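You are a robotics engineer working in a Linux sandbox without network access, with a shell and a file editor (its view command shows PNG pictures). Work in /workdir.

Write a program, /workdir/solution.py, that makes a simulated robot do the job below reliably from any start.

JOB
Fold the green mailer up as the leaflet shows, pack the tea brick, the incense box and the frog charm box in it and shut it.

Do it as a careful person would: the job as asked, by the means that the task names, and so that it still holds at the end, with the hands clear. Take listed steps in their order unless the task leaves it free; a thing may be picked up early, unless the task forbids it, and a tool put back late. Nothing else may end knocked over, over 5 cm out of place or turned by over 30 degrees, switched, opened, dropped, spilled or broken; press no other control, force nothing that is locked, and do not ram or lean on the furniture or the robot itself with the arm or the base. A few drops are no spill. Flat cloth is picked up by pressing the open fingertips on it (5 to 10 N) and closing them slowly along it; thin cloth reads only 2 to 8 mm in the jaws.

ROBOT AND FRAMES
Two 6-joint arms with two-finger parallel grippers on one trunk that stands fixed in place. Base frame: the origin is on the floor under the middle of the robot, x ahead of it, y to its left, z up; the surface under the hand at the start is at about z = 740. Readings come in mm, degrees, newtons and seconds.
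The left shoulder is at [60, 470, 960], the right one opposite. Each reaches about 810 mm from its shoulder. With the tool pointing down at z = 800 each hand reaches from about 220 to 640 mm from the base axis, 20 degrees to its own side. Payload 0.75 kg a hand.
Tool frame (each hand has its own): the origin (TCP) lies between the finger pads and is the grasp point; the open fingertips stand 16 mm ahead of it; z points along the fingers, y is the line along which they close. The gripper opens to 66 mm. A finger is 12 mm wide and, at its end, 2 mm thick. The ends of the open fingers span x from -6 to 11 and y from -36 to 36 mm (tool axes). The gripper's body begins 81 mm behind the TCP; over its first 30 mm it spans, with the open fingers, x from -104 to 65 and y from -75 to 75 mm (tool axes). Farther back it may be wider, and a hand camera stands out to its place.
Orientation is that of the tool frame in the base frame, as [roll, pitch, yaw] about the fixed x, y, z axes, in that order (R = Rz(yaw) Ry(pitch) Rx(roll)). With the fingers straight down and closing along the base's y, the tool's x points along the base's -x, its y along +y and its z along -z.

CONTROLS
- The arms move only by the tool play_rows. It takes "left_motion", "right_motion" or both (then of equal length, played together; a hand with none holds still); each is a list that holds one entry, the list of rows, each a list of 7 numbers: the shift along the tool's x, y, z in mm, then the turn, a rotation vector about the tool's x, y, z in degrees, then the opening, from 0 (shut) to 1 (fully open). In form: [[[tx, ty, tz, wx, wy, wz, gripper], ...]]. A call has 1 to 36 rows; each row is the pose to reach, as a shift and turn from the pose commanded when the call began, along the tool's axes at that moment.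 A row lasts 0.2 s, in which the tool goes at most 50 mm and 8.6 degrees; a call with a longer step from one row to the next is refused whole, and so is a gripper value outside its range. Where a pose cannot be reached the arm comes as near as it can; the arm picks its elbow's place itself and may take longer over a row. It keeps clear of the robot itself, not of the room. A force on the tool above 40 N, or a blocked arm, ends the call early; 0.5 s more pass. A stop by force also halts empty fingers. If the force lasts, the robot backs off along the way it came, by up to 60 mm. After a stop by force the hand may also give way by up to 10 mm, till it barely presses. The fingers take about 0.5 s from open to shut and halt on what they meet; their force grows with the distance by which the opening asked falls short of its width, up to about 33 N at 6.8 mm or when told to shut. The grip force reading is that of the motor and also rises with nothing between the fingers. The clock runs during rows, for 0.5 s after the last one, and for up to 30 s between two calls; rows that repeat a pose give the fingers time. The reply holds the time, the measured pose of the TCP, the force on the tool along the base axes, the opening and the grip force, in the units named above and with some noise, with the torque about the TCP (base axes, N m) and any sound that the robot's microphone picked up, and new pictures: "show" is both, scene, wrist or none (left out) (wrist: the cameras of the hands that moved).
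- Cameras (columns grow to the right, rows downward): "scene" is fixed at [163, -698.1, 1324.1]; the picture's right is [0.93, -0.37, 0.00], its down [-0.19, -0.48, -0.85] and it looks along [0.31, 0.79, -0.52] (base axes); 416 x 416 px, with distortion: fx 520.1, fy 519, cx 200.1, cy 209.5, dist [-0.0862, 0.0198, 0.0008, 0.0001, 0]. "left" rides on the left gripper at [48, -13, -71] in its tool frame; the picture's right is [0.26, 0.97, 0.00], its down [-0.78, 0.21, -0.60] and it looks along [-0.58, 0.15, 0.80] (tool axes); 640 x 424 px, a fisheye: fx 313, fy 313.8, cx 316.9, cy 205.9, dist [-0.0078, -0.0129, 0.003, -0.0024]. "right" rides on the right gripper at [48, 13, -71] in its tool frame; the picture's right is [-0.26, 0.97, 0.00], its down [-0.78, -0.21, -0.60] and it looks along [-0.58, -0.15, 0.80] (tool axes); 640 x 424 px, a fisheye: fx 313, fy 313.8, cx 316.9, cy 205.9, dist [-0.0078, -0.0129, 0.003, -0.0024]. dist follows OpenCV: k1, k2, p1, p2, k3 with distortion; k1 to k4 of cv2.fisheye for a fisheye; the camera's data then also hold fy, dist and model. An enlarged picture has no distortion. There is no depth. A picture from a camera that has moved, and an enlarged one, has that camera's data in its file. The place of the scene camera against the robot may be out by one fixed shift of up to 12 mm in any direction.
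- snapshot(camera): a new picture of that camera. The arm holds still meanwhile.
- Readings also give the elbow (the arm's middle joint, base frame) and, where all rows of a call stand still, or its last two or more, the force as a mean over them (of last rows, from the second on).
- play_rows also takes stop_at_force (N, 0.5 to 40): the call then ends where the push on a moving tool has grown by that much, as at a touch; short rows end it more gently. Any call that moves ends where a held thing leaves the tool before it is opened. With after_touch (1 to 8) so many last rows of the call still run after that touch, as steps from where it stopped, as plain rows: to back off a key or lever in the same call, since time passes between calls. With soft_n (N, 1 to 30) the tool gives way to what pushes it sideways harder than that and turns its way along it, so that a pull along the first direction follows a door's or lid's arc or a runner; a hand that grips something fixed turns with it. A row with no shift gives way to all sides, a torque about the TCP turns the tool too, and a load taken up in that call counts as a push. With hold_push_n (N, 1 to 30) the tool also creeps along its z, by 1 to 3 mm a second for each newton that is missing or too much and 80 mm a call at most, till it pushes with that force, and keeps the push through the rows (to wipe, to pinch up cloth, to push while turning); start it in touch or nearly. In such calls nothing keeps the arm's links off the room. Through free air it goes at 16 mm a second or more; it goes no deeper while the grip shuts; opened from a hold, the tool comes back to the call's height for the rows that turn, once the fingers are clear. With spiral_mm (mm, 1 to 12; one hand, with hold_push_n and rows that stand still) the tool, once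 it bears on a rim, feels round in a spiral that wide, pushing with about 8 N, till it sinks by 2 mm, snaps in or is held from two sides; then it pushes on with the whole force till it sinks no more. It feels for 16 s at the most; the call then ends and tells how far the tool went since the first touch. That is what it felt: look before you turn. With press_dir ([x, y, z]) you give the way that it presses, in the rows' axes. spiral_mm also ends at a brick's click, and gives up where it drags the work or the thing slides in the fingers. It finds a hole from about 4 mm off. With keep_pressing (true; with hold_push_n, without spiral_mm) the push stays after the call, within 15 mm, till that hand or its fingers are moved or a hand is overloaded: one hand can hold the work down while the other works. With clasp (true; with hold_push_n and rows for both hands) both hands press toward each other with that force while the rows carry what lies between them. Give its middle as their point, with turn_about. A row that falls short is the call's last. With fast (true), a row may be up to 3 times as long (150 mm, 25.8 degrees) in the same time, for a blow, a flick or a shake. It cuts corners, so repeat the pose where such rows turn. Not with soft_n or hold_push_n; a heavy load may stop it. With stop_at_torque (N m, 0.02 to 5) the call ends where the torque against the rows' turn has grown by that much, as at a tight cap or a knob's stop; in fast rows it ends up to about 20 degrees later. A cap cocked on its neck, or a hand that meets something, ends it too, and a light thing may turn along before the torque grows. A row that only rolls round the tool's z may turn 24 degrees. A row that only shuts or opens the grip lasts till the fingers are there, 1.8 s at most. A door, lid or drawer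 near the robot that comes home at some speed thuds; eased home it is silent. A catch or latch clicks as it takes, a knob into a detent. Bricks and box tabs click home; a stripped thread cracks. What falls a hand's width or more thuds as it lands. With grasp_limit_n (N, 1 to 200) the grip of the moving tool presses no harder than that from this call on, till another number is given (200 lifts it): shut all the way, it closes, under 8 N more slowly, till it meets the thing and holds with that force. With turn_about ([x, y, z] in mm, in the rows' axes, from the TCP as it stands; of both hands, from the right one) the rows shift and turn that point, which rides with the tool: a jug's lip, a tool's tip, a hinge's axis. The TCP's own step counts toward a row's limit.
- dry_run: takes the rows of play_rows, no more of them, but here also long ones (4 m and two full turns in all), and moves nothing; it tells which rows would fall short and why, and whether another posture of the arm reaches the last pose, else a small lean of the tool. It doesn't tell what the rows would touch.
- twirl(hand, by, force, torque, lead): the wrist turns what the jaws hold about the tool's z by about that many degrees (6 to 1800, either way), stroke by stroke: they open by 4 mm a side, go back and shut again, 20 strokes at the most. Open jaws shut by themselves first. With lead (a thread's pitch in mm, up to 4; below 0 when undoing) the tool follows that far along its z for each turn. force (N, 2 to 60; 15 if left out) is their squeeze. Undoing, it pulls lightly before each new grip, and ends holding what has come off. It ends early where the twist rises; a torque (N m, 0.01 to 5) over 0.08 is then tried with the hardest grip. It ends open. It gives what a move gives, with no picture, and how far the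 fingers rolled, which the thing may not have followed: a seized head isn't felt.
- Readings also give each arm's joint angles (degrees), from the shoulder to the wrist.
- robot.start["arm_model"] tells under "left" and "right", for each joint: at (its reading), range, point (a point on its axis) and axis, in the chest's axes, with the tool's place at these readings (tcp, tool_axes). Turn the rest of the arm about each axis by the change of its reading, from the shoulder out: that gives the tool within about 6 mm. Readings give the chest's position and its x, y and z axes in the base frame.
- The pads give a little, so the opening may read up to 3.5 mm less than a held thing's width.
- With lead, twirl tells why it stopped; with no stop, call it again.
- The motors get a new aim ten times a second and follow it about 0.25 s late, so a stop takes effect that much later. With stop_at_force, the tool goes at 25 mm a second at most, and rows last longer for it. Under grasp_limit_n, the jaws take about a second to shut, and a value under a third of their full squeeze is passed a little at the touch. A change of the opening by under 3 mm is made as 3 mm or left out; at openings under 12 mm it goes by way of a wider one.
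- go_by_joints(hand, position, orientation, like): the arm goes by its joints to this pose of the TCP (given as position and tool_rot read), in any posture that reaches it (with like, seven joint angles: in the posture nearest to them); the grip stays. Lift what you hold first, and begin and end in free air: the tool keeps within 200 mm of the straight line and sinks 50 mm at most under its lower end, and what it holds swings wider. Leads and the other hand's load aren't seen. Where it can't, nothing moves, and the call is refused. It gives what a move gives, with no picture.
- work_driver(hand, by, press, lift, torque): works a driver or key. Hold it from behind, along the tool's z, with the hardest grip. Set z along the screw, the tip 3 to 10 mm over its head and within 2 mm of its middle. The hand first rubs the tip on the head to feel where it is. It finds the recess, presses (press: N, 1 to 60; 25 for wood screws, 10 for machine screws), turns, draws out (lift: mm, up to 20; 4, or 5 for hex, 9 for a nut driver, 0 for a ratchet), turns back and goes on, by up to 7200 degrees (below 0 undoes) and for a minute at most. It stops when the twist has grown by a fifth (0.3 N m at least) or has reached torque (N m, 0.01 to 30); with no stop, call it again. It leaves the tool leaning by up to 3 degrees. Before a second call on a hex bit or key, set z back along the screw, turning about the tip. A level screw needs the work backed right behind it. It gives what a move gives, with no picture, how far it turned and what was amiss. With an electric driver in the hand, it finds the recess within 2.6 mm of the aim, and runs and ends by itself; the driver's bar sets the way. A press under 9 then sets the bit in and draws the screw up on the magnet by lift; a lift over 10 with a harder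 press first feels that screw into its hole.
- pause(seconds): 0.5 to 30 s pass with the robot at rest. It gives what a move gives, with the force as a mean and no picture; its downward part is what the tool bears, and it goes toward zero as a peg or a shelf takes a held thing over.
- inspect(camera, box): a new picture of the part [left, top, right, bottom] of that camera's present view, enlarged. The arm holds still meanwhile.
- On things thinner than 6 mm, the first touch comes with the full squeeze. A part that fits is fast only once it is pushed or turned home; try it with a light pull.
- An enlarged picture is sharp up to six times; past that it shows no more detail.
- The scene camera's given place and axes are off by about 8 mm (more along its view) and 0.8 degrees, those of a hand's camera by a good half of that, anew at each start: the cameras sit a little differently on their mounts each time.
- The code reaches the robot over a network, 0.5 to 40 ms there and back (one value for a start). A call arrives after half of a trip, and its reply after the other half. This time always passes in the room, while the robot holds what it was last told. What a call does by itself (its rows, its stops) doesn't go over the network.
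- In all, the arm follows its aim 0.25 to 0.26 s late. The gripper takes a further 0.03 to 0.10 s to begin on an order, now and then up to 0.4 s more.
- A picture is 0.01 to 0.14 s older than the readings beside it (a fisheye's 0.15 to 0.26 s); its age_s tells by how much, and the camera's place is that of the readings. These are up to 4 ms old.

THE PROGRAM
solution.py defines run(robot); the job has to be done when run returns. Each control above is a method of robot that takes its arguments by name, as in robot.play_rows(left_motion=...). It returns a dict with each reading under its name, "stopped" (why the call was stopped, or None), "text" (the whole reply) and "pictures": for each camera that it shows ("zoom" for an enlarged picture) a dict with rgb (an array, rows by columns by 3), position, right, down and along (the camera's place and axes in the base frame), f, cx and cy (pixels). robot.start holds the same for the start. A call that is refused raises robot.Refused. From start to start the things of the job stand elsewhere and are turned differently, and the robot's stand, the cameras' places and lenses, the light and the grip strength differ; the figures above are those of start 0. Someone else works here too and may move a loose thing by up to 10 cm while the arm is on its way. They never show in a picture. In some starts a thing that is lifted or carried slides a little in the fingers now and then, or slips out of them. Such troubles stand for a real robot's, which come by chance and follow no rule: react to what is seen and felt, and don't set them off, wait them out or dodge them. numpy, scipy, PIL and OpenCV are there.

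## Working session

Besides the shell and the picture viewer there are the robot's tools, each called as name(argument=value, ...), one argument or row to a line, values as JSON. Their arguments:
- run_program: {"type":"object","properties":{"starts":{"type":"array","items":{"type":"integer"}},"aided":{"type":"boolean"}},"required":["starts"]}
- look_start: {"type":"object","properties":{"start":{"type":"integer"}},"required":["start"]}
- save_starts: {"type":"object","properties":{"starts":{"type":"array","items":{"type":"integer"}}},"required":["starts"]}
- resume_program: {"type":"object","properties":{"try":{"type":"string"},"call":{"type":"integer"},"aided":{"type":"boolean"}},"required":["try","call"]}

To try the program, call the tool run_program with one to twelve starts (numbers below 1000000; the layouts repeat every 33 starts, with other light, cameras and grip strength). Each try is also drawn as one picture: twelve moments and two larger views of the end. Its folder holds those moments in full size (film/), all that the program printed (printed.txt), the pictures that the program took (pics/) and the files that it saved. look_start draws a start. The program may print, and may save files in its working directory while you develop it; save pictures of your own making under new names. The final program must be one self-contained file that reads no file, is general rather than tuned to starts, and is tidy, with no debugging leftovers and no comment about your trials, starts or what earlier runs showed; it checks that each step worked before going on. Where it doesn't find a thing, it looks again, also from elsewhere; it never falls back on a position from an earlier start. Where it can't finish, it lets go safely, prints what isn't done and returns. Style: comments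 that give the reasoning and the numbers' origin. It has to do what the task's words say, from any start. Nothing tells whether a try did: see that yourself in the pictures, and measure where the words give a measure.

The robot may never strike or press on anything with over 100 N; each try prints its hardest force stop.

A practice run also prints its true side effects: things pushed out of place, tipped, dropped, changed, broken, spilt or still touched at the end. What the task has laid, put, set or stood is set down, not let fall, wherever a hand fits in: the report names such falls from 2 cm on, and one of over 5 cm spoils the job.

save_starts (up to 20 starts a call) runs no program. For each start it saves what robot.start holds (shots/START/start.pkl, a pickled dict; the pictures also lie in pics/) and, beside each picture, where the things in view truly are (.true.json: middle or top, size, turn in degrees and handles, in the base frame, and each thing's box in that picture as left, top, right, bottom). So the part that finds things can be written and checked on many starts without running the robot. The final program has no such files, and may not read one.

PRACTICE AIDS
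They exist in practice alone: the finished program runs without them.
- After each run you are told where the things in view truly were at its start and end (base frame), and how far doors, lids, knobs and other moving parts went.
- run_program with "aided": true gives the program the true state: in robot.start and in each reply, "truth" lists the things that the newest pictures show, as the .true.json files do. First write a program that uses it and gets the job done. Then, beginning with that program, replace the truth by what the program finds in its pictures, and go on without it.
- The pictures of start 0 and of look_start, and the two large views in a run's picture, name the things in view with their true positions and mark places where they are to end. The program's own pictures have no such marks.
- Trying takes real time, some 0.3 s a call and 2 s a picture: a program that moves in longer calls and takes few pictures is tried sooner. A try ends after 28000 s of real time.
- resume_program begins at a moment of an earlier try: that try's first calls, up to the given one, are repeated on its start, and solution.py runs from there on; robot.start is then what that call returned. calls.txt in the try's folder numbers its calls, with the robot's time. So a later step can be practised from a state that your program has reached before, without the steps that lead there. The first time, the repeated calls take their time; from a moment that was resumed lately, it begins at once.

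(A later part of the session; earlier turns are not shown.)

```bash
cd /workdir/src; cat e_move.py
```

```text
# ---------------------------------------------------------------------------------------------------------------
# Moving the hands

class Pose:
    """A hand's pose in the mailer's frame: the point midway between the fingertips, the tool's axes, the opening
    (0 to 1) and the force that the hand is to exert."""

    def __init__(self, at, axes, grip=0., push=NONE):
        self.at, self.axes, self.grip, self.push = np.array(at, float), axes, grip, np.array(push, float)

    def moved(self, step=NONE, **changes):
        return Pose(**{**vars(self), 'at': self.at + step, **changes})

    def turned(self, point, vector):
        spin = turn(vector)
        return Pose(point + spin @ (self.at - point), spin @ self.axes, self.grip, self.push)


def finger_at(point, axes, toward, grip=1., push=NONE):
    """The pose that puts the end of one finger's pad at `point`: the finger that the other lies `toward` from."""
    return Pose(point + axes[:, 1] * np.sign(axes[:, 1] @ toward) * 33 * grip, axes, grip, push)


def through(pose_for, *keys):
    """Poses for numbers that go from key to key, by 6 at the most at a time."""
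    keys = np.array(keys, float)
    between = [a + k * (b - a) for a, b in zip(keys, keys[1:]) for k in steps(0, 1, 6 / max(*np.abs(b - a), 6))]
    return [pose_for(*numbers) for numbers in (keys[0], *between)]


class Hands:
    """Moves the two hands. Poses are written for the left hand and side; face(-1) mirrors them for the right."""

    PARK = vec(5, -25, 125, 0, 75, 0)  # joints: folded up high over the arm's own side
    PACE = vec(2.2, 2.2, 1.6, .9, 1, .8) / 6  # rows per degree of each joint: about 25 mm a row at the hand

    def __init__(self, robot):
        self.robot = robot
        self.arms = {1: Arm(robot.start, 'left'), -1: Arm(robot.start, 'right')}
        self.mailer, self.things, self.locked = None, {}, set()  # locked: the sides whose tabs have clicked
        self.earlier = []  # the other shapes and places that the mailer may have kept since the last look
        self.creases = list(CREASES)  # those that can still move
        self.packed = []
        self.station = None  # where the mailer is to lie for the step at hand
        self.stirred = True  # whether a hand has moved since the last look
        self.items = [Item(*item) for item in ITEMS]
        self.face(1)

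    def face(self, side):
        self.side, self.mirror = side, np.diag([1., side, 1.])
        self.own, self.other = self.arms[side], self.arms[-side]

    def call(self, control, **arguments):
        reply = getattr(self.robot, control)(**arguments)
        for arm in self.arms.values():
            arm.read(reply)
        if re.search('heard:.*click', reply['text']):
            self.locked.add(self.side)
        self.stirred |= control != 'snapshot'
        return reply

    def photo(self, arm):
        picture = developed(self.call('snapshot', camera=arm.name)['pictures'][arm.name])
        return arm, arm.q.copy(), picture

    @property
    def frame(self):
        return rz(self.mailer.yaw) @ self.mirror

    def to_base(self, pose):
        axes = self.frame @ pose.axes @ self.mirror
        return self.mailer.origin + self.frame @ pose.at - axes @ TIP, axes

    def pose_of(self, arm, q):
        tcp, axes = arm.pose(q)
        return Pose(self.frame.T @ (tcp + axes @ TIP - self.mailer.origin), self.frame.T @ axes @ self.mirror,
                    arm.grip, self.frame.T @ arm.push)

    def where(self, arm):
        return self.pose_of(arm, arm.q)

    def aim(self, arm):
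        return self.pose_of(arm, arm.goal)

    def by_joints(self, arm, q):
        tcp, axes = arm.chain(q)[:2]
        try:
            self.call('go_by_joints', hand=arm.name, position=tcp.tolist(), like=np.insert(q, 2, 0).tolist(),
                      orientation=Rotation.from_matrix(axes).as_euler('xyz', degrees=True).tolist())
        except self.robot.Refused as refusal:
            raise Trouble(f'a move was refused: {refusal}')
        arm.sent = q

    def anchor(self, arm, q=None):
        """Rows count from the pose last commanded, which is unknown at first and after a stop. A move by joints
        makes it known: to the command q, or else to where the arm stands."""
        if q is None:
            arm.goal, arm.push = arm.q.copy(), NONE
        try:
            self.by_joints(arm, arm.command(arm.q, 0) if q is None else q)
        except Trouble:
            arm.sent = arm.command(arm.q, 0)

    def bend_elbow(self, arm):
        """Rows give only the tool's pose, which leaves open which way a stretched elbow bends. So it is bent by joints,
        to 30 degrees; shoulder and wrist each take half of that back, and the hand draws in by 21 mm at the most."""
        lack = 30 - (arm.goal[2] - arm.kink)
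        if lack > 10:
            goal = arm.goal + lack * vec(0, -.5, 1, 0, -.5, 0)
            self.by_joints(arm, arm.command(goal, 0))
            arm.goal = goal

    def track(self, arm, poses, speed=15, spin=5, q=None):
        """Rows (joints, opening, force) along straight lines through the poses, from the arm's goal or from q."""
        last, q = (self.aim(arm), arm.goal) if q is None else (poses[0], q)
        rows = []
        for pose in poses:
            change = turn_of(last.axes.T @ pose.axes)
            for k in steps(0, 1, 1 / max(1, norm(pose.at - last.at) / speed, norm(change) / spin)):
                between = Pose(last.at + k * (pose.at - last.at), last.axes @ turn(k * change))
                nearby = [p for p in arm.postures(*self.to_base(between)) if np.abs(p - q).max() < 45]
                if not nearby:
                    raise Trouble(f'the {arm.name} hand cannot reach {between.at.round()}')
                q = nearby[0]
                rows.append((q, last.grip + k * (pose.grip - last.grip),
                             self.frame @ (last.push + k * (pose.push - last.push))))
            last = pose
        return rows

    def play(self, tracks, slips=True, **options):
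        """Plays rows for one or both arms ({arm: rows}), after checking that the hands miss each other."""
        count = max(map(len, tracks.values())) + 3  # the last rows let the arms settle
        tracks = {arm: rows + rows[-1:] * (count - len(rows)) for arm, rows in tracks.items()}
        for k in range(count - 3):
            states = [tracks[arm][k] if arm in tracks else (arm.goal, arm.grip) for arm in self.arms.values()]
            left, right = [(*arm.pose(state[0]), state[1]) for arm, state in zip(self.arms.values(), states)]
            if hand_distance(*left, hand_points(*right)) < 3:
                raise Trouble('the hands would meet')
        commands = {}
        for arm, rows in tracks.items():
            commands[arm], since, heading, still = [(arm.sent, arm.grip)], arm.goal.copy(), np.zeros(6), 0
            for q, grip, arm.push in rows:
                # Friction opposes the way that each joint goes. At rest it fades, and a lead kept up against it
                # would turn into some 10 N on whatever the hand touches.
                still = still + 1 if np.allclose(q, arm.goal, atol=1e-3) else 0
                went = np.abs(q - since) > .05
                heading[went], since[went], arm.goal = np.sign(q - since)[went], q[went], q
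                heading *= still < 2
                commands[arm].append((arm.command(q, heading), grip))
        # A row may go 50 mm and 8.6 degrees; longer ones are split, for both arms alike.
        rows = {arm: [] for arm in tracks}
        for k in range(count):
            ends = [(*arm.chain(c[k][0])[:2], *arm.chain(c[k + 1][0])[:2]) for arm, c in commands.items()]
            parts = max(1, *(max(norm(b - a) / 45, norm(turn_of(m.T @ n)) / 8) for a, m, b, n in ends))
            for arm, c in commands.items():
                rows[arm] += [(c[k][0] + s * (c[k + 1][0] - c[k][0]), c[k + 1][1]) for s in steps(0, 1, 1 / parts)]
        first, count = 0, len(rows[arm])
        while first < count:
            motions = {}
            for arm in rows:
                start, axes = arm.chain(arm.sent)[:2]
                motion = []
                for arm.sent, arm.grip in rows[arm][first:first + 36]:
                    tcp, tool = arm.chain(arm.sent)[:2]
                    row = np.r_[axes.T @ (tcp - start), turn_of(axes.T @ tool), np.clip(arm.grip, 0, 1)]
                    motion.append(row.tolist())
                motions[arm.name + '_motion'] = [motion]
            try:
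                reply = self.call('play_rows', **motions, **options)
            except self.robot.Refused as refusal:
                reply = {'stopped': str(refusal), 'text': ''}
            slipped = re.search(r'row (\d+).*held thing left', reply['text'])
            first += int(slipped[1]) if slipped else 36
            if slipped and slips:
                # Card that gives way between the fingers counts as a lost grasp, which slackens both arms.
                first = min(first, count - 1)
                for arm in sorted(self.arms.values(), key=lambda arm: arm in rows):
                    self.anchor(arm, rows[arm][first - 1][0] if arm in rows else arm.sent)
            elif reply['stopped'] or 'short' in reply['text']:
                for arm in self.arms.values():
                    self.anchor(arm)
                    arm.grip = 0 if arm.load else arm.gap / 66
                raise Trouble(f'a move was cut short: {reply["stopped"] or "out of reach"}')

    def go(self, arm, *poses, speed=15, spin=5, **options):
        self.play({arm: self.track(arm, poses, speed, spin)}, **options)

    def go_both(self, own, other, speed=15, spin=5):
        self.play({arm: self.track(arm, poses, speed, spin) for arm, poses in ((self.own, own), (self.other, other))})

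    def obstacles(self, arm, without=()):
        """Points on all that the arm has to miss: the mailer, the other things and the other arm."""
        other = self.arms[-arm.sign]
        elbow, wrist = other.chain(other.goal)[2][2:4]
        clouds = [points for name, points in self.things.items() if name not in without]
        clouds += [hand_points(*other.pose(other.goal), other.grip)]
        clouds += [np.linspace(elbow, wrist, 15) + 30 * way for way in (X, -X, UP, -UP)]
        return np.vstack(clouds + ([self.mailer.cloud()] if self.mailer else []))

    def room(self, arm, q, grip, cloud):
        """The hand's distance from the nearest obstacle, from the table and from what surrounds the work."""
        tcp, axes = arm.pose(q)
        points = hand_points(tcp, axes, grip)
        return min(hand_distance(tcp, axes, grip, cloud), deck_distance(points) - 8, points[:, 2].min() - TABLE,
                   leaflet_distance(points) + 15, clutter_distance(points) + 15)

    def route(self, arm, goal, grips):
        """Joints, a row apart, that lead to the goal through free air. Two trees of ways are grown from the two ends
        toward random postures till they meet; then corners are cut. Only near a tight end may the way be tight."""
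        cloud, ends, dice = self.obstacles(arm), (arm.goal, goal), np.random.default_rng(0)
        rooms = [self.room(arm, end, grip, cloud) for end, grip in zip(ends, grips)]
        straightest = min(arm.kink + 15, arm.goal[2])  # the elbow stays bent, or at least is stretched no further

        def rows_apart(a, b):
            return np.abs((b - a) * self.PACE).max(-1)

        def leg(a, b):
            """The part of the straight way that is free, and whether that is all of it."""
            way = [a + k * (b - a) for k in steps(0, 1, 1 / max(rows_apart(a, b), 1))]
            for k, q in enumerate(way):
                spans = [rows_apart(q, end) for end in ends]
                need = min(25, *(room - .3 * min(abs(room), 25) + 2.5 * max(span - 1, 0)
                                 for room, span in zip(rooms, spans)))
                grip = grips[np.argmin(spans)] if min(spans) < 3 else max(grips)
                if arm.margin(q) < 1 or q[2] < straightest or self.room(arm, q, grip, cloud) < need:
                    return way[:k], False
            return way, True

        def grow(tree, target):
            way = tree[np.argmin(rows_apart(np.array([way[-1] for way in tree]), target))]
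            more, whole = leg(way[-1], target)
            tree += [way + more[:k + 1] for k in range(len(more))]
            return way + more, whole

        trees = [[[end]] for end in ends]
        for k in range(600):
            near = (ends[k % 2], self.PARK)[k % 6 > 3]
            first, _ = grow(trees[k % 2], near + dice.normal(size=6) * (k > 1) * dice.uniform(1, 12) / self.PACE)
            second, met = grow(trees[1 - k % 2], first[-1])
            if met:
                rest, way = (first + second[-2::-1])[::1 - 2 * (k % 2)], [arm.goal]
                while len(rest) > 1:
                    cuts = ((n, *leg(rest[0], rest[n])) for n in range(len(rest) - 1, 1, -2))
                    n, more, _ = next((cut for cut in cuts if cut[2]), (1, rest[1:2], True))
                    way, rest = way + more, rest[n:]
                return way[1:]
        raise Trouble(f'no free way for the {arm.name} hand')

    def swing(self, arm, q, grip):
        """Goes to the joints q through free air."""
        if np.allclose(arm.goal, q) and arm.grip == grip:
            return
        way, jump = self.route(arm, q, (arm.grip, grip)), False
        changing = min(2, len(way) / 2 - 2), max(len(way) - 4, len(way) / 2 - 1)  # the jaws keep still near the ends
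        rows = zip(way, np.interp(range(len(way)), changing, (arm.grip, grip)), [NONE] * len(way))
        # Rows cannot take the wrist through its stretched posture, so those parts are done by joints.
        for stretched, part in itertools.groupby(rows, key=lambda row: abs(row[0][4]) < 15):
            part = list(part)
            if jump:
                self.by_joints(arm, part[0][0])
                arm.goal = part[0][0]
            if not stretched:
                self.play({arm: part})
            jump = stretched

    def rehearse(self, arm, poses):
        """The best posture for a stroke: degrees to spare along it, and its rows."""
        best = (0, None)
        for q in arm.postures(*self.to_base(poses[0])):
            try:
                rows = self.track(arm, poses, 25, 10, q)
            except Trouble:
                continue
            best = max(best, (min(arm.ease(row[0]) for row in rows), rows), key=lambda option: option[0])
        return best

    def approach(self, arm, poses):
        """Goes to the first of the poses, in the posture that suits the whole stroke."""
        ease, rows = self.rehearse(arm, poses)
        if ease < 15:
            raise Trouble(f'the {arm.name} hand cannot make its stroke')
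        self.swing(arm, rows[0][0], poses[0].grip)

    def park(self, arm):
        self.swing(arm, self.PARK, arm.grip)

    def sweep(self, arm, poses):
        """Points on all that the hand passes through in a stroke."""
        rows = self.rehearse(arm, poses)[1]
        if not rows:
            raise Trouble(f'the {arm.name} hand cannot make its stroke')
        points = np.vstack([hand_points(*arm.pose(q), grip) for q, grip, _ in rows])
        return points[np.unique(np.floor(points / 11), axis=0, return_index=True)[1]]

    def free_poses(self, arm, points, hand, card):
        """Poses of the shut hand on any of the points, the best first: easy, upright, and well clear of the clouds
        of the other hand (the robot itself refuses to come within some 20 mm) and of the card."""
        options = []
        for yaw, lean, way in itertools.product(range(0, 360, 30), (0, 12, 24, 34, 42), range(0, 360, 30)):
            axes = upright(yaw, lean * cos(way), lean * sin(way))
            for rank, point in enumerate(points if lean or not way else []):
                pose = Pose((*point, CARD), axes)
                at = self.to_base(pose)
                ease = max(map(arm.ease, arm.postures(*at)), default=0)
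                body = BODY_POINTS @ at[1].T + at[0]
                if min(ease, deck_distance(body), leaflet_distance(body) + 20, body[:, 2].min() - TABLE) < 22:
                    continue
                room = min(hand_distance(*at, 0, card), 16)
                room = min(room, hand_distance(*at, 0, hand) - 14) if room > 1 else 0
                if room > 1 and hand_distance(*at, 0, hand) > 19:
                    options.append((room + .2 * min(ease, 40) - .1 * lean - 2 * rank, pose))
        return [pose for _, pose in sorted(options, key=lambda option: -option[0])]
```

```bash
cd /workdir/src; cat g_fold.py
```

```text
    # -- Helpers for all steps. Panels are named as for the left side: 1 is the own side, -1 the other.

    def key(self, name):
        return name if isinstance(name, str) else (name[0], name[1] * self.side)

    def lid_side(self):
        """The side toward which the lid is turned, and whose hand reaches behind it more easily."""
        return 1 if self.mailer.yaw > 0 else -1

    def fold(self, *names):
        return sum(self.mailer.folds[self.key(name)] for name in names)

    def shaped(self, shape):
        return self.mailer.changed({self.key(name): fold for name, fold in shape.items()})

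    def expect(self, shape):
        self.mailer, self.earlier = self.shaped(shape), [self.mailer, *self.earlier]

    def placed(self, name, changes=()):
        return folded({**{panel: self.fold(panel) for panel in PANELS}, **dict(changes)})[name]

    def spot(self, name, point, changes=()):
        """Where a point of the flat blank's panel is, with the given creases changed."""
        axes, shift = self.placed(name, changes)
        return axes @ point + shift

    def riding(self, name, pose, changes=()):
        """A pose given against the flat blank's panel, carried along with it."""
        axes, shift = self.placed(name, changes)
        return Pose(axes @ pose.at + shift, axes @ pose.axes, pose.grip, axes @ pose.push)

    def standing(self, without=()):
        """Points on whatever stands up from the table, save the named panels and items."""
        cloud = np.vstack([self.mailer.cloud([self.key(name) for name in without]),
                           *(points for name, points in self.things.items() if name not in without)])
        return cloud[cloud[:, 2] > TABLE + 8]

    def is_free(self, arm, stroke, need, without=()):
        """Whether the arm can make the stroke at ease, and without touching anything that stands."""
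        ease, rows = self.rehearse(arm, stroke)
        cloud = self.obstacles(arm, without)
        cloud = cloud[cloud[:, 2] > TABLE + 8]
        return ease > 15 and all(hand_distance(*arm.pose(q), grip, cloud) > need for q, grip, _ in rows)

    def clearance(self, arm, stroke, cloud, avoid=np.zeros((0, 3))):
        """The least room in a stroke: at the joints, from deck, leaflet and table, from the cloud, and from the
        space that the other hand needs. Each is counted so that 15 is just enough."""
        room, rows = self.rehearse(arm, stroke)
        if room < 16:
            return room - 100
        for q, grip, _ in rows[::2]:
            at = arm.pose(q)
            points = hand_points(*at, grip)
            room = min(room, deck_distance(points) + 5, leaflet_distance(points) + 30,
                       points[-len(BODY_POINTS):, 2].min() - TABLE + 10,
                       hand_distance(*at, grip, cloud) + 12, hand_distance(*at, grip, avoid) - 8)
        return room

    def ranked(self, arm, strokes, without=PANELS, avoid=np.zeros((0, 3))):
        """The strokes {(look, lean aside, ...): parts}, those first that leave the arm most room. They may touch the
        panels in `without`."""
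        cloud = self.standing(without)
        scores = {stance: min(self.clearance(arm, sum(parts, []), cloud, avoid), 32) - abs(stance[1]) / 5
                  for stance, parts in strokes.items()}
        order = sorted(scores, key=scores.get, reverse=True)
        self.report('choose', order[0], scores[order[0]])
        return [strokes[stance] for stance in order if stance == order[0] or scores[stance] > 8]

    def lift_off(self, arm, step=None):
        """Takes the force off, then the hand away: back along its fingers, unless told otherwise."""
        pose = self.aim(arm).moved(push=NONE)
        step = -50 * pose.axes[:, 2] if step is None else step
        self.go(arm, pose)
        self.go(arm, pose.moved(step / 5), pose.moved(step), speed=10)

    def let_go(self, arm):
        held = self.aim(arm).moved(push=NONE)
        if arm.gap > 1:
            self.go(arm, held, held, *[held.moved(grip=max(arm.grip, .45))] * 3, grasp_limit_n=200)
        self.lift_off(arm)

    def stand_back(self, arm):
        self.swing(arm, vec(*self.WATCH), 1)

    def hands_off(self):
        for arm in self.arms.values():
            if arm.push.any():
                self.let_go(arm)
        for arm in self.arms.values():
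            self.stand_back(arm)

    def press(self, arm, force):
        """Leans on what lies under the hand."""
        arm.goal = arm.q.copy()
        self.play({arm: [(arm.goal, arm.grip, -k * force * UP) for k in (.5, 1)]})
        if abs(arm.force[2] - force) > 4:
            self.play({arm: [(arm.goal, arm.grip, arm.push + np.clip(arm.force[2] - force, -8, 8) * UP)]})
        self.report('press', (self.frame.T @ arm.force).round())

    def bear_down(self, arm, down, force):
        """Comes down through three poses, the last part slowly, and presses."""
        self.approach(arm, down)
        self.go(arm, down[1], speed=10)
        self.go(arm, down[2], speed=2)
        self.press(arm, force)

    def check_hold(self, *pictures):
        """A hand that takes hold drags the mailer a little; more than that means that it has missed."""
        was = self.mailer
        self.locate(*pictures)
        shift, spin = norm(self.mailer.origin - was.origin), abs(wrap(self.mailer.yaw - was.yaw))
        if not self.other.push.any() or shift > 15 or spin > 8:
            raise Trouble('the mailer is not where it was')

    def pin(self, points, stroke, shapes=(), force=24, stay=False):
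        """The other hand pins the mailer to the table, at one of the points where it is clear of the own hand's
        stroke and of the shapes that the card will take. Returns whether there was such a place."""
        card = np.vstack([self.standing(), *(self.shaped(shape).cloud() for shape in shapes)])
        spot = self.mailer.origin + self.frame @ vec(*points[0], CARD)
        card = card[(card[:, 2] > TABLE + 8) & (np.linalg.norm(card - spot, axis=1) > 14)]
        hand, held = self.sweep(self.own, stroke), self.aim(self.other)
        if held.push.any() and any(norm(held.at - (*point, CARD)) < 12 for point in points):
            if hand_distance(*self.to_base(held), 0, card) > 6 and hand_distance(*self.to_base(held), 0, hand) > 22:
                return True
        for pose in self.free_poses(self.other, points, hand, card)[:40]:
            for arm in self.arms.values():
                if arm.push.any():
                    self.let_go(arm)
            if not stay:
                self.stand_back(self.own)
            down = [pose.moved(-height * pose.axes[:, 2]) for height in (50, 12, 0)]
            if self.is_free(self.other, down[:2], 1):
                self.report('pin', pose.at, pose.axes[:, 2], hand_distance(*self.to_base(pose), 0, card))
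                self.bear_down(self.other, down, force)
                if not stay:
                    self.check_hold()
                return True
        return False

    def prepare(self, strokes, points, shapes=(), without=PANELS, force=24, pinned=None):
        """Takes the best of the own hand's strokes for which the other can pin the mailer (during its first `pinned`
        parts, or all), and goes to its start. Returns its parts."""
        for parts in self.ranked(self.own, strokes, without)[:5]:
            if self.pin(points, sum(parts[:pinned], []), shapes, force):
                self.approach(self.own, sum(parts, []))
                return parts
        raise Trouble('no place to hold the mailer')

    def sliding_poses(self, side):
        """Poses in which a hand can press on its side of the mailer, each with its merit."""
        if self.fold('back') < 5:
            places, heading, per_lean = [(along, 115) for along in (0, 40, 85, 170)], -self.mailer.yaw, .1
        else:
            rise = np.cumsum([0] + [self.fold((name, side)) for name, _ in SIDE_CREASES])
            spots = (175, 3), (148, 1), (125, 1), (50, 0), (10, 0)  # y, and how many creases have to be flat for it
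            places = [(0, out) for out, creases in spots if rise[creases] < 5]
            heading, per_lean = 0, 0
        options = itertools.product(places, range(0, 360, 30), (0, 12, 24), (0, -12))
        return [((out - along) / 100 + per_lean * lean,
                 Pose((along, out * side, CARD + 1), rz(heading) @ upright(look, ahead, lean * side)))
                for (along, out), look, lean, ahead in options]

    def slide(self, x, y, yaw):
        """Both hands press on the mailer and slide it to a new place. They turn with it unless it is flat."""
        self.hands_off()
        self.face(1)
        step, spin = self.frame.T @ (vec(x, y, TABLE) - self.mailer.origin), wrap(yaw - self.mailer.yaw)
        shares = np.r_[0, steps(0, 1, 1 / max(norm(step) / 8, abs(spin) / 2.5, 1))]
        twist, strokes = spin * (self.fold('back') >= 5), []
        for arm in (self.own, self.other):
            options, cloud = [], self.obstacles(arm)
            for merit, pose in self.sliding_poses(arm.sign):
                stroke = [Pose(rz(spin * k) @ pose.at + step * k, rz(twist * k) @ pose.axes) for k in shares]
                moments = [self.to_base(stroke[k]) for k in (0, len(stroke) // 2, -1)]
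                room = min(28, *(max(map(arm.ease, arm.postures(*at)), default=0) for at in moments))
                if room > 15:
                    # The blank may overhang the table's near edge, so it is pressed only where it is sure to lie.
                    room = min(room, hand_distance(*moments[0], 0, cloud[cloud[:, 2] > TABLE + 8]) + 12,
                               *(min(deck_distance(hand_points(*at, 0)), at[0][0] - TABLE_EDGE + 5) for at in moments))
                if room > 15:
                    options.append((room + merit, stroke))
            for _, stroke in sorted(options, key=lambda option: -option[0]):
                path = [stroke[0].moved(10 * UP - 50 * stroke[0].axes[:, 2]), *stroke]
                if self.rehearse(arm, path)[0] > 15 and self.is_free(arm, [path[0], path[1].moved(8 * UP)], 3):
                    break
            else:
                raise Trouble('the mailer lies out of reach')
            self.report('slide', stroke[0].at, stroke[0].axes[:, 2])
            strokes.append(stroke)
            self.approach(arm, path)
        self.go_both(*([s[0].moved(9 * UP)] for s in strokes), speed=10)
        self.go_both(*([s[0].moved(-2 * UP), s[0].moved(push=-13 * UP)] for s in strokes), speed=2)
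        # The table's friction would hold the soft arms back: it is fed forward.
        self.go_both(*([b.moved(push=arm.push + 5 * (b.at - a.at) / max(norm(b.at - a.at), 1))
                        for a, b in zip(s, s[1:])] for s, arm in zip(strokes, self.arms.values())))
        self.peek('slid')
        self.go_both(*([end.moved(push=-6 * UP), end, end, end.moved(-60 * end.axes[:, 2])] for *_, end in strokes),
                     speed=8)
        self.expect({'x': x, 'y': y, 'yaw': yaw})

    def tow(self, x, y, yaw):
        """Once the ears are out of the way, one hand leads the mailer by its front wall: it slides under 1 N."""
        self.hands_off()
        self.face(-1 if 1 in self.locked else 1)
        self.hold_front(np.zeros((0, 3)), force=1)
        step, spin = self.frame.T @ (vec(x, y, TABLE) - self.mailer.origin), self.side * wrap(yaw - self.mailer.yaw)
        self.go(self.other, self.aim(self.other).turned(NONE, spin * UP).moved(step), speed=6, spin=2)
        self.peek('towed')
        self.expect({'x': x, 'y': y, 'yaw': yaw})
        self.let_go(self.other)

    # -- Raising panels that lie flat

    def rim(self, flap, angle, height=0.):
        """The flap's edge, on its outer face, with the creases bent by `angle` in all."""
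        return self.spot(flap.panel, vec(*flap.edge, height), dict.fromkeys(flap.creases, angle / len(flap.creases)))

    def scoop(self, flap, top, hold, preload):
        """Lifts a flap that lies flat. One finger is set on the table beside its cut edge, and the jaws press it
        against that edge with a limited force, so that friction carries the edge up."""
        arm, way, first = self.own, flap.way, max(self.fold(*flap.creases), 0)

        def rise(angle):
            return self.rim(flap, angle, CARD / 2) - self.rim(flap, first, CARD / 2)

        def push(angle):
            return min((angle - first) / 4, preload / 5) * flap.along(angle + 90) - preload * flap.along(.6 * angle)

        beside = self.rim(flap, first) * (1, 1, 0) + 7 * way
        path = [60 * UP, NONE, rise(top / 2), rise(top), rise(top) + 40 * UP]
        stroke, = self.prepare({stance: [[finger_at(beside + step, flap.tool(stance, 10), -way) for step in path]]
                                for stance in STANCES}, hold)
        self.go(arm, stroke[1].moved(12 * UP), speed=10)
        self.go(arm, stroke[1].moved(-UP), speed=2)
        self.press(arm, 8)
        # The leaning jaw climbs as it closes, and would slip off the top of the edge: it is kept pressed down.
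        holder, start = self.aim(self.other), self.aim(arm).moved(grip=0)
        touch = min(3, .4 * preload)
        self.go(arm, *[start.moved(push=-10 * UP - touch * way * k) for k in (0, 0, 0, .5, 1, 1, 1)],
                grasp_limit_n=touch)
        if arm.gap < 30:
            raise Trouble('the finger missed the edge')
        start = start.moved(-(66 - arm.gap) / 2 * sin(10) * UP)
        # The table holds the blank with only a quarter of the holder's force, so the holder pushes back.
        self.go(self.other, holder.moved(push=holder.push + .6 * preload * way))
        self.go(arm, *[start.moved(push=-10 * UP - preload * way * k) for k in (.5, .75, 1, 1)],
                grasp_limit_n=.5 * preload)
        self.peek('loaded')
        lever = norm(rise(first + 60))
        angles = first + np.cumsum(np.minimum(np.arange(60) / 2, 4)) * 57.3 / lever  # a gentle start, then 4 mm a row
        self.go(arm, *(start.moved(rise(a), push=push(a)) for a in [*angles[angles < top], top]))
        self.peek('up')
        self.go_both([self.aim(arm).moved(push=NONE, grip=1)] * 3, [holder])
        self.go(arm, stroke[-1], speed=10, grasp_limit_n=200)
        self.expect(dict.fromkeys(flap.creases, set_after(top) / len(flap.creases)))

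    def behind(self, flap, look, angle, lean, depth, grip):
        """A finger behind the flap, its tip `depth` past the edge. Till the flap leans away from the finger, its
        edge bears on the finger's face: the pad, or with the jaws shut the flank, which tapers by 25 degrees."""
        face = 90 - lean + (0 if grip else 25)
        tip = self.rim(flap, angle) - depth * flap.along(max(face, angle))
        tip[2] = max(tip[2], 6)
        return finger_at(tip, flap.tool(look, lean), -flap.way, grip)

    def cam(self, flap, stance, angles, leans, depth, grip):
        """Poses that take a raised flap through the angles by its edge. `leans` pairs angles with the hand's lean."""
< truncated lines 267-288 >
...sh=-k * force * UP) for k in (.8, 1, 1)])
            self.peek(force)
        self.go(self.own, *back, speed=12)
        self.expect(dict.fromkeys(flap.creases, 85))

    def lift_by(self, flap, crease, give, top, holds, last_lean):
        """Pinches a raised flap and pulls the panels that it hangs on up by it, about `crease`. That gives by some
        degrees already while the flap is stood up."""
        arm, first = self.own, self.fold(*flap.creases) - 10
        shares = np.maximum([self.fold(name) for name in flap.creases], 1)
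        angles = [self.fold(crease) + give, *steps(self.fold(crease) + give, top, 5)]
        leans = np.interp(angles, (0, top / 2, top), (10, 5, last_lean))
        shapes = [{crease: a, **dict(zip(flap.creases, (90 - lean - a) * shares / shares.sum()))}
                  for a, lean in zip(angles, leans)]
        grasp = vec(*flap.edge, CARD / 2) - 24 * flap.way

        def strokes(stance):
            grab = self.cam(flap, stance, [first, *steps(first, 80, 4)], [(30, 80), (22, 10)], 24, .7)
            return grab, [Pose(self.spot(flap.panel, grasp, shape), flap.tool(stance, lean))
                          for shape, lean in zip(shapes, leans)]
        grab, pull = self.prepare({stance: strokes(stance) for stance in STANCES}, holds[0], pinned=1)
        self.go(arm, *grab[1:], speed=10)
        self.peek('cam')
        self.go(arm, *[finger_at(pull[0].at + 1.5 * flap.way, pull[0].axes, -flap.way, grip)
                       for grip in (.6, .5, .4, .3, .2, .1, 0, 0)])
        self.expect(shapes[0])
        self.peek('pinched')
        if not .8 < arm.gap < 6:
            raise Trouble('the flap is not in the jaws')
        if not self.pin(holds[1], pull, shapes[::3], stay=True):
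            raise Trouble('no place to hold the mailer')
        self.go(arm, *pull, speed=12)
        self.peek('pulled')
        rest = pull[int(len(pull) * .6)]
        self.go(arm, *pull[:int(len(pull) * .6):-1], rest, rest.moved(grip=.8), rest.moved(grip=.8))
        self.go(arm, rest.moved(60 * UP, grip=.8))
        self.expect({**{name: shapes[0][name] / 2 for name in flap.creases}, crease: set_after(top)})

    # -- The front and back walls and their ears

    def raise_back(self):
        """A fingertip pushes the back wall over, near its top, till it nearly lies on the base."""
        flap = Flap(['back'], 'back', (LID, -35))
        over = [(56, min(self.fold('back') - 5, 70), 62), (56, 75, 56), (56, 100, 35), (58, 135, 10), (59, 158, 0)]

        def stroke(stance):
            poses = self.arc(flap, stance, over)
            away = [poses[0].moved(vec(90, 0, 30)), poses[0].moved(vec(40, 0, 0))]
            return away + poses, poses[::-1] + away[::-1]
        stances = itertools.product((0, 45, -45, 90, -90, 112, -112), (0, 12, 24, 34))
        self.push_over(flap, [(0, -145), (0, -152)], stances, stroke, CREASING_FORCES)

    def raise_front(self):
        """A finger takes the lifted front wall up by its edge, and on till it nearly lies on the base."""
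        flap = Flap(['front'], 'front', (-117.8, -55))
        first = self.fold('front') - 10

        def stroke(stance):
            leans = [(60, 110, 135, 165), (12, 18, 28, 35)]
            angles = [first, *steps(first, first + 12, 2), *steps(first + 12, 100, 4)]
            lift = self.cam(flap, stance, angles, leans, 14, 1)
            over = [(54, 104, 18), (57, 135, 28), (58, 158, 35)]
            back = self.arc(flap, stance, over[::-1] + [(54, 70, 18)], .45)
            return lift + self.arc(flap, stance, over, .45), back + [back[-1].moved(60 * UP)]
        self.push_over(flap, [(0, -145), (10, -152)], STANCES, stroke, CREASING_FORCES)

    def fold_ear(self, wall, top):
        """Sweeps an ear in with the shut hand, which lies well over to pass under the lid's wing. The push ends low
        on the ear, where it has little leverage to bend the wall back. On the front wall, which stands nearly upright,
        it also begins low: bent past upright, a wall jams its ear on the side panel."""
        arm, ear, way = self.own, (wall + ' ear', 1), PANELS[wall][1][0]
        first, heights = min(self.fold(ear) - 25, -35), {'back': (27, 15), 'front': (11, 15)}[wall]

        def stroke(look, leans, headings):
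            poses = []
            for angle in [first, *steps(first, top, 6)]:
                shape = {ear: angle, wall: np.interp(angle, (-10, 50, 100, 150), (self.fold(wall), 85, 78, 68))}
                point = vec(way * (WALL + np.interp(angle, (80, 140), heights)), EAR + 34, -2)
                axes = upright(look, 0, np.interp(angle, (60, top), leans))
                heading = way * np.interp(angle, (0, 70, top), headings)
                poses.append(Pose(self.spot(ear, point, shape), rz(heading) @ axes))
            leave = poses[:-int((top - 65) / 6):-1]
            start = poses[0].moved(15 * way * X)  # well behind the ear, or the finger's flank would catch its edge
            return [start.moved(-60 * start.axes[:, 2]), start, *poses], leave + [leave[-1].moved(vec(0, 40, 40))]
        ends = {'back': [((55, 55), (-25, 5, 30)), ((55, 55), (-15, 10, 35))],
                'front': [((45, 35), (-8, 5, 25)), ((40, 25), (0, 15, 35))]}[wall]
        push, leave = self.prepare({(look, 0, *end): stroke(look, *end) for look in range(0, 360, 30) for end in ends},
                                   BASE_POINTS + [(0, -125)], without=['front', 'back', ear], force=19)
        self.go(arm, *push, speed=10)
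        self.peek('in')
        self.go(arm, *leave)
        self.expect({ear: set_after(top), wall: min(self.fold(wall), 70)})

    def stand_back_wall(self):
        """Folding the ears has bent the back wall out again: a push on the lid's wing stands it up."""
        self.face(self.lid_side())
        first = self.fold('back') - 12

        def stroke(stance):
            axes = rz(-28) @ upright(stance[0], 0, 60 + stance[1] / 2)
            poses = [Pose(self.spot(('wing', 1), vec(WALL + 112, 116, -2), {'back': a}), axes)
                     for a in [first, *steps(first, 96, 4)]]
            return [poses[0].moved(-50 * axes[:, 2]), *poses], [poses[-6], poses[-6].moved(-50 * axes[:, 2])]
        stances = itertools.product(range(0, 360, 30), ASIDE)
        self.push_over(Flap(['back'], 'back', (LID, 0)), BASE_POINTS + [(0, -125)], stances, stroke)

    # -- The side walls

    def hold_front(self, avoid, depth=17, force=10):
        """The other hand pinches the front wall, stands it up and bears down on it, which holds the whole box. The
        wall is kept 2 degrees short of upright: at 1 degree past, it jams the strip that tops a side wall."""
        arm, first = self.other, self.fold('front')

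        def stroke(look, aside):
            # As far out as the finger's flank, which widens by 25 degrees, still misses the side wall.
            y = -74 - depth * sin(aside) / cos(aside) + (3 + .47 * depth / cos(aside)) / cos(aside)

            def at(angle, grip=0.):
                pose = Pose((-117.8 + depth, y, CARD / 2), ry(-90) @ upright(look, 0, aside), grip)
                return self.riding('front', pose, {'front': angle})
            enter = at(first, .45)
            return ([enter.moved(-45 * enter.axes[:, 2]), enter, at(first), at(first)],
                    [at(a) for a in [first, *steps(first, 88, 3)]])
        strokes = {(look, 0, aside): stroke(look, aside) for look in (90, -90) for aside in (-25, -33, -40, -46)}
        enter, pull = self.ranked(arm, strokes, ['front'], avoid)[0]
        self.approach(arm, enter + pull)
        self.go(arm, *enter, speed=10)
        self.go(arm, *pull, *[pull[-1].moved(push=-force * UP)] * 2, speed=4)
        self.expect({'front': 88})
        self.peek('front held')
        self.check_hold()

    def over_side(self, y, z, lean, x, clear, force):
        """The inner finger's tip at (y, z), and the outer one at x, `clear` of the upright side wall or as wide as it
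        goes."""
        axes = turn(-6 * Y) @ upright(180 + max(lean, 0), 0, lean)  # turned, or the wrist would meet its stop
        across, jaws = vec(0, SIDE + CARD / 2 + clear - y, 68 - z), axes[:, 1] * np.sign(axes[1, 1])
        gap = np.clip(max(across @ jaws, across[1] / jaws[1]), 0, 66)
        return finger_at(vec(x - gap * jaws[0], y, z), axes, Y, gap / 66, -force * Y)

    def on_top_fold(self, side, top, depth, lean, force, slant):
        """The shut hand's flank, `depth` from the tip, on the fold over the side wall. It pushes down along that
        wall, or by `slant` further inward."""
        fold = self.spot(('top', 1), vec(-18, INNER, 0), zip(SIDE_CREASES, (side, top)))
        tip = fold - depth * vec(0, sin(lean), cos(lean)) + (1.5 + depth / 2) * vec(0, cos(lean), -sin(lean))
        axes = turn(-6 * Y) @ upright(180 + 1.3 * max(lean, 0), 0, lean)  # turned, or the wrist would meet its stop
        return Pose(tip, axes, 0, -force * vec(0, cos(side - slant), sin(side - slant)))

    def crease_stroke(self):
        """Of the two creases over a side wall, the one that gives first takes most of the bend, but the tab goes home
        only if both have been square. So the flank of the hand bears on the very fold between them: across the
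        upright wall to crack the first crease, then along the leaning wall to iron it over."""
        side, top = self.fold(('side', 1)), self.fold(('top', 1))
        # The keys are the arguments of on_top_fold.
        iron = [(55, 80, 16, -28, 20, -4), (42, 100, 16, -31, 22, -8), (42, 100, 16, -31, 22, -8),
                (46, 60, 16, -25, 0, 0)]
        if top > 42:  # it has been ironed before
            rise = [self.on_top_fold(side - 5, top, 16, -25, 0, 0)]
            iron = [(side, top, 16, -25, 0, 0), (side, 85, 16, -25, 22, 0), *iron[1:]]
        else:
            rise = through(self.on_top_fold, (side - 5, top, 14, 26, 0, 0), (65, 3, 16, 26, 0, 0),
                           (90, 3, 18, 0, 2, 70))
            iron = [(90, 3, 18, 0, 2, 70), (90, 22, 17, -10, 19, 70), (90, 45, 16, -22, 20, 62),
                    (90, 40, 16, -22, 1, 62), (62, 36, 16, -25, 0, 5), (61, 50, 16, -25, 14, 5), *iron]
        iron = through(self.on_top_fold, *iron)
        return ([rise[0].moved(vec(0, 42, 75)), rise[0].moved(42 * Y), *rise],
                [*iron, iron[-1].moved(vec(0, 25, 15)), iron[-1].moved(vec(0, 25, 60))])

    def roll_stroke(self):
        """The open hand sweeps in above the ears till its outer finger has the side wall upright; only then can the
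        inner wall pass the ears. The inner finger takes it round, low down, or the tab would jam on the floor."""
        sweep = through(self.over_side, (148, 77, 26, -26, 150, 0), (90, 77, 26, -26, 90, 0), (60, 77, 31, -26, 30, 0),
                        (42, 77, 31, -26, 3, 2), (42, 77, 31, -26, -1.5, 5))
        # About the inner wall's crease, at y = 81.5 and z = 69: its angle, the tip's reach, lean, x and force.
        keys = [(-6, 39, 31, -26, 5), (10, 41, 14, -26, 5), (26, 44, -3, -24, 3), (45, 50, -5, -15, 1),
                (75, 59, -5, -6, 0), (88, 59, -5, -4, 0)]
        arc = [(81.5 - 2.5 * sin(a) - reach * cos(a), 69 + 2.5 * cos(a) - reach * sin(a), lean, x, -1.5, force)
               for a, reach, lean, x, force in keys]
        return [sweep[0].moved(60 * UP), *sweep], through(self.over_side, *arc)

    def stays_rolled(self):
        """A side wall that has sprung back is seen edge on from the watch posture, so the hand also looks down from
        where it is. What is rolled in cannot be seen, but only that keeps the side wall upright."""
        rolled = dict(zip(SIDE_CREASES, (90, 90, 90)))
        self.expect(dict(zip(SIDE_CREASES, (50, 50, 60))))
        self.expect(rolled)
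        self.earlier = self.earlier[:1]
        self.check_hold(self.picture(self.own))
        if self.fold(('side', 1)) > 75:
            self.mailer = self.shaped(rolled)
            return True
        self.locked.discard(self.side)
        return False

    def roll_over(self):
        """Rolls the inner wall over, squeezes it to the side wall and presses both down."""
        arm, holder = self.own, self.aim(self.other)
        (rise, iron), (sweep, arc) = self.crease_stroke(), self.roll_stroke()
        self.approach(arm, rise + iron + sweep + arc)
        self.go(arm, *rise, speed=10)
        for part in (iron, sweep, arc[:9], arc[9:]):  # the holder pushes back, or the box would slide
            rows = self.track(arm, part, 15)
            back = [(self.other.goal, 0, self.frame @ holder.push - .75 * push * (1, 1, 0)) for _, _, push in rows]
            self.play({arm: rows, self.other: back})
            self.peek('part')
        clamp = Pose((-2, 85, 14), turn(-6 * Y) @ upright(180))
        self.go(arm, arc[-1].moved(grip=0), arc[-1].moved(grip=0), clamp, clamp)
        for squeeze, forces in ((10, (10, 18, 24, 24)), (19, (12, 22, 29, 29))):
            if self.side not in self.locked:
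                self.go(arm, clamp, clamp, *(clamp.moved(push=-force * UP) for force in forces), grasp_limit_n=squeeze)
                self.peek('down')
                self.go(arm, clamp, clamp)
        self.go(arm, *(clamp.moved(grip=grip) for grip in (.2, .3, .4, .5, .5)), grasp_limit_n=200)
        self.lift_off(arm, 90 * UP)

    def press_home(self):
        """Presses on top of the rolled wall till its tab clicks."""
        arm, top = self.own, Pose((0, 83, 70), turn(-12 * Y) @ upright(180, 0, 8))
        self.approach(arm, [top.moved(40 * UP), top])
        self.go(arm, top.moved(10 * UP))
        self.go(arm, top, speed=2)
        for force in (12, 21, 27):
            self.go(arm, *[top.moved(push=-force * UP)] * 2)
            self.peek(force)
            if force > 20 and self.side in self.locked:
                break
        self.lift_off(arm)

    def roll_side(self, last_try):
        """Rolls a side in while the other hand holds the front wall. Once it is home, its creases are fixed."""
        if not self.other.push.any() or self.aim(self.other).at[2] < 30:
            self.hands_off()
            self.locate()
            stroke = sum(self.crease_stroke() + self.roll_stroke(), [])
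            self.hold_front(self.sweep(self.own, stroke + [stroke[-1].moved(90 * UP, grip=.5)]), force=14)
        if self.fold(('side', 1)) < 75:
            self.locked.discard(self.side)
            self.roll_over()
            if not self.stays_rolled():
                return
        self.press_home()
        # A wall that stays through press after press is home, even if its click went unheard.
        if self.stays_rolled() and (self.side in self.locked or last_try):
            hidden = [*SIDE_CREASES, ('front ear', 1), ('back ear', 1)]
            self.mailer = self.shaped(dict.fromkeys([*hidden, 'front', 'back'], 90))
            self.creases = [name for name in self.creases if name not in map(self.key, hidden)]
            self.locked.add(self.side)
            self.let_go(self.other)
```

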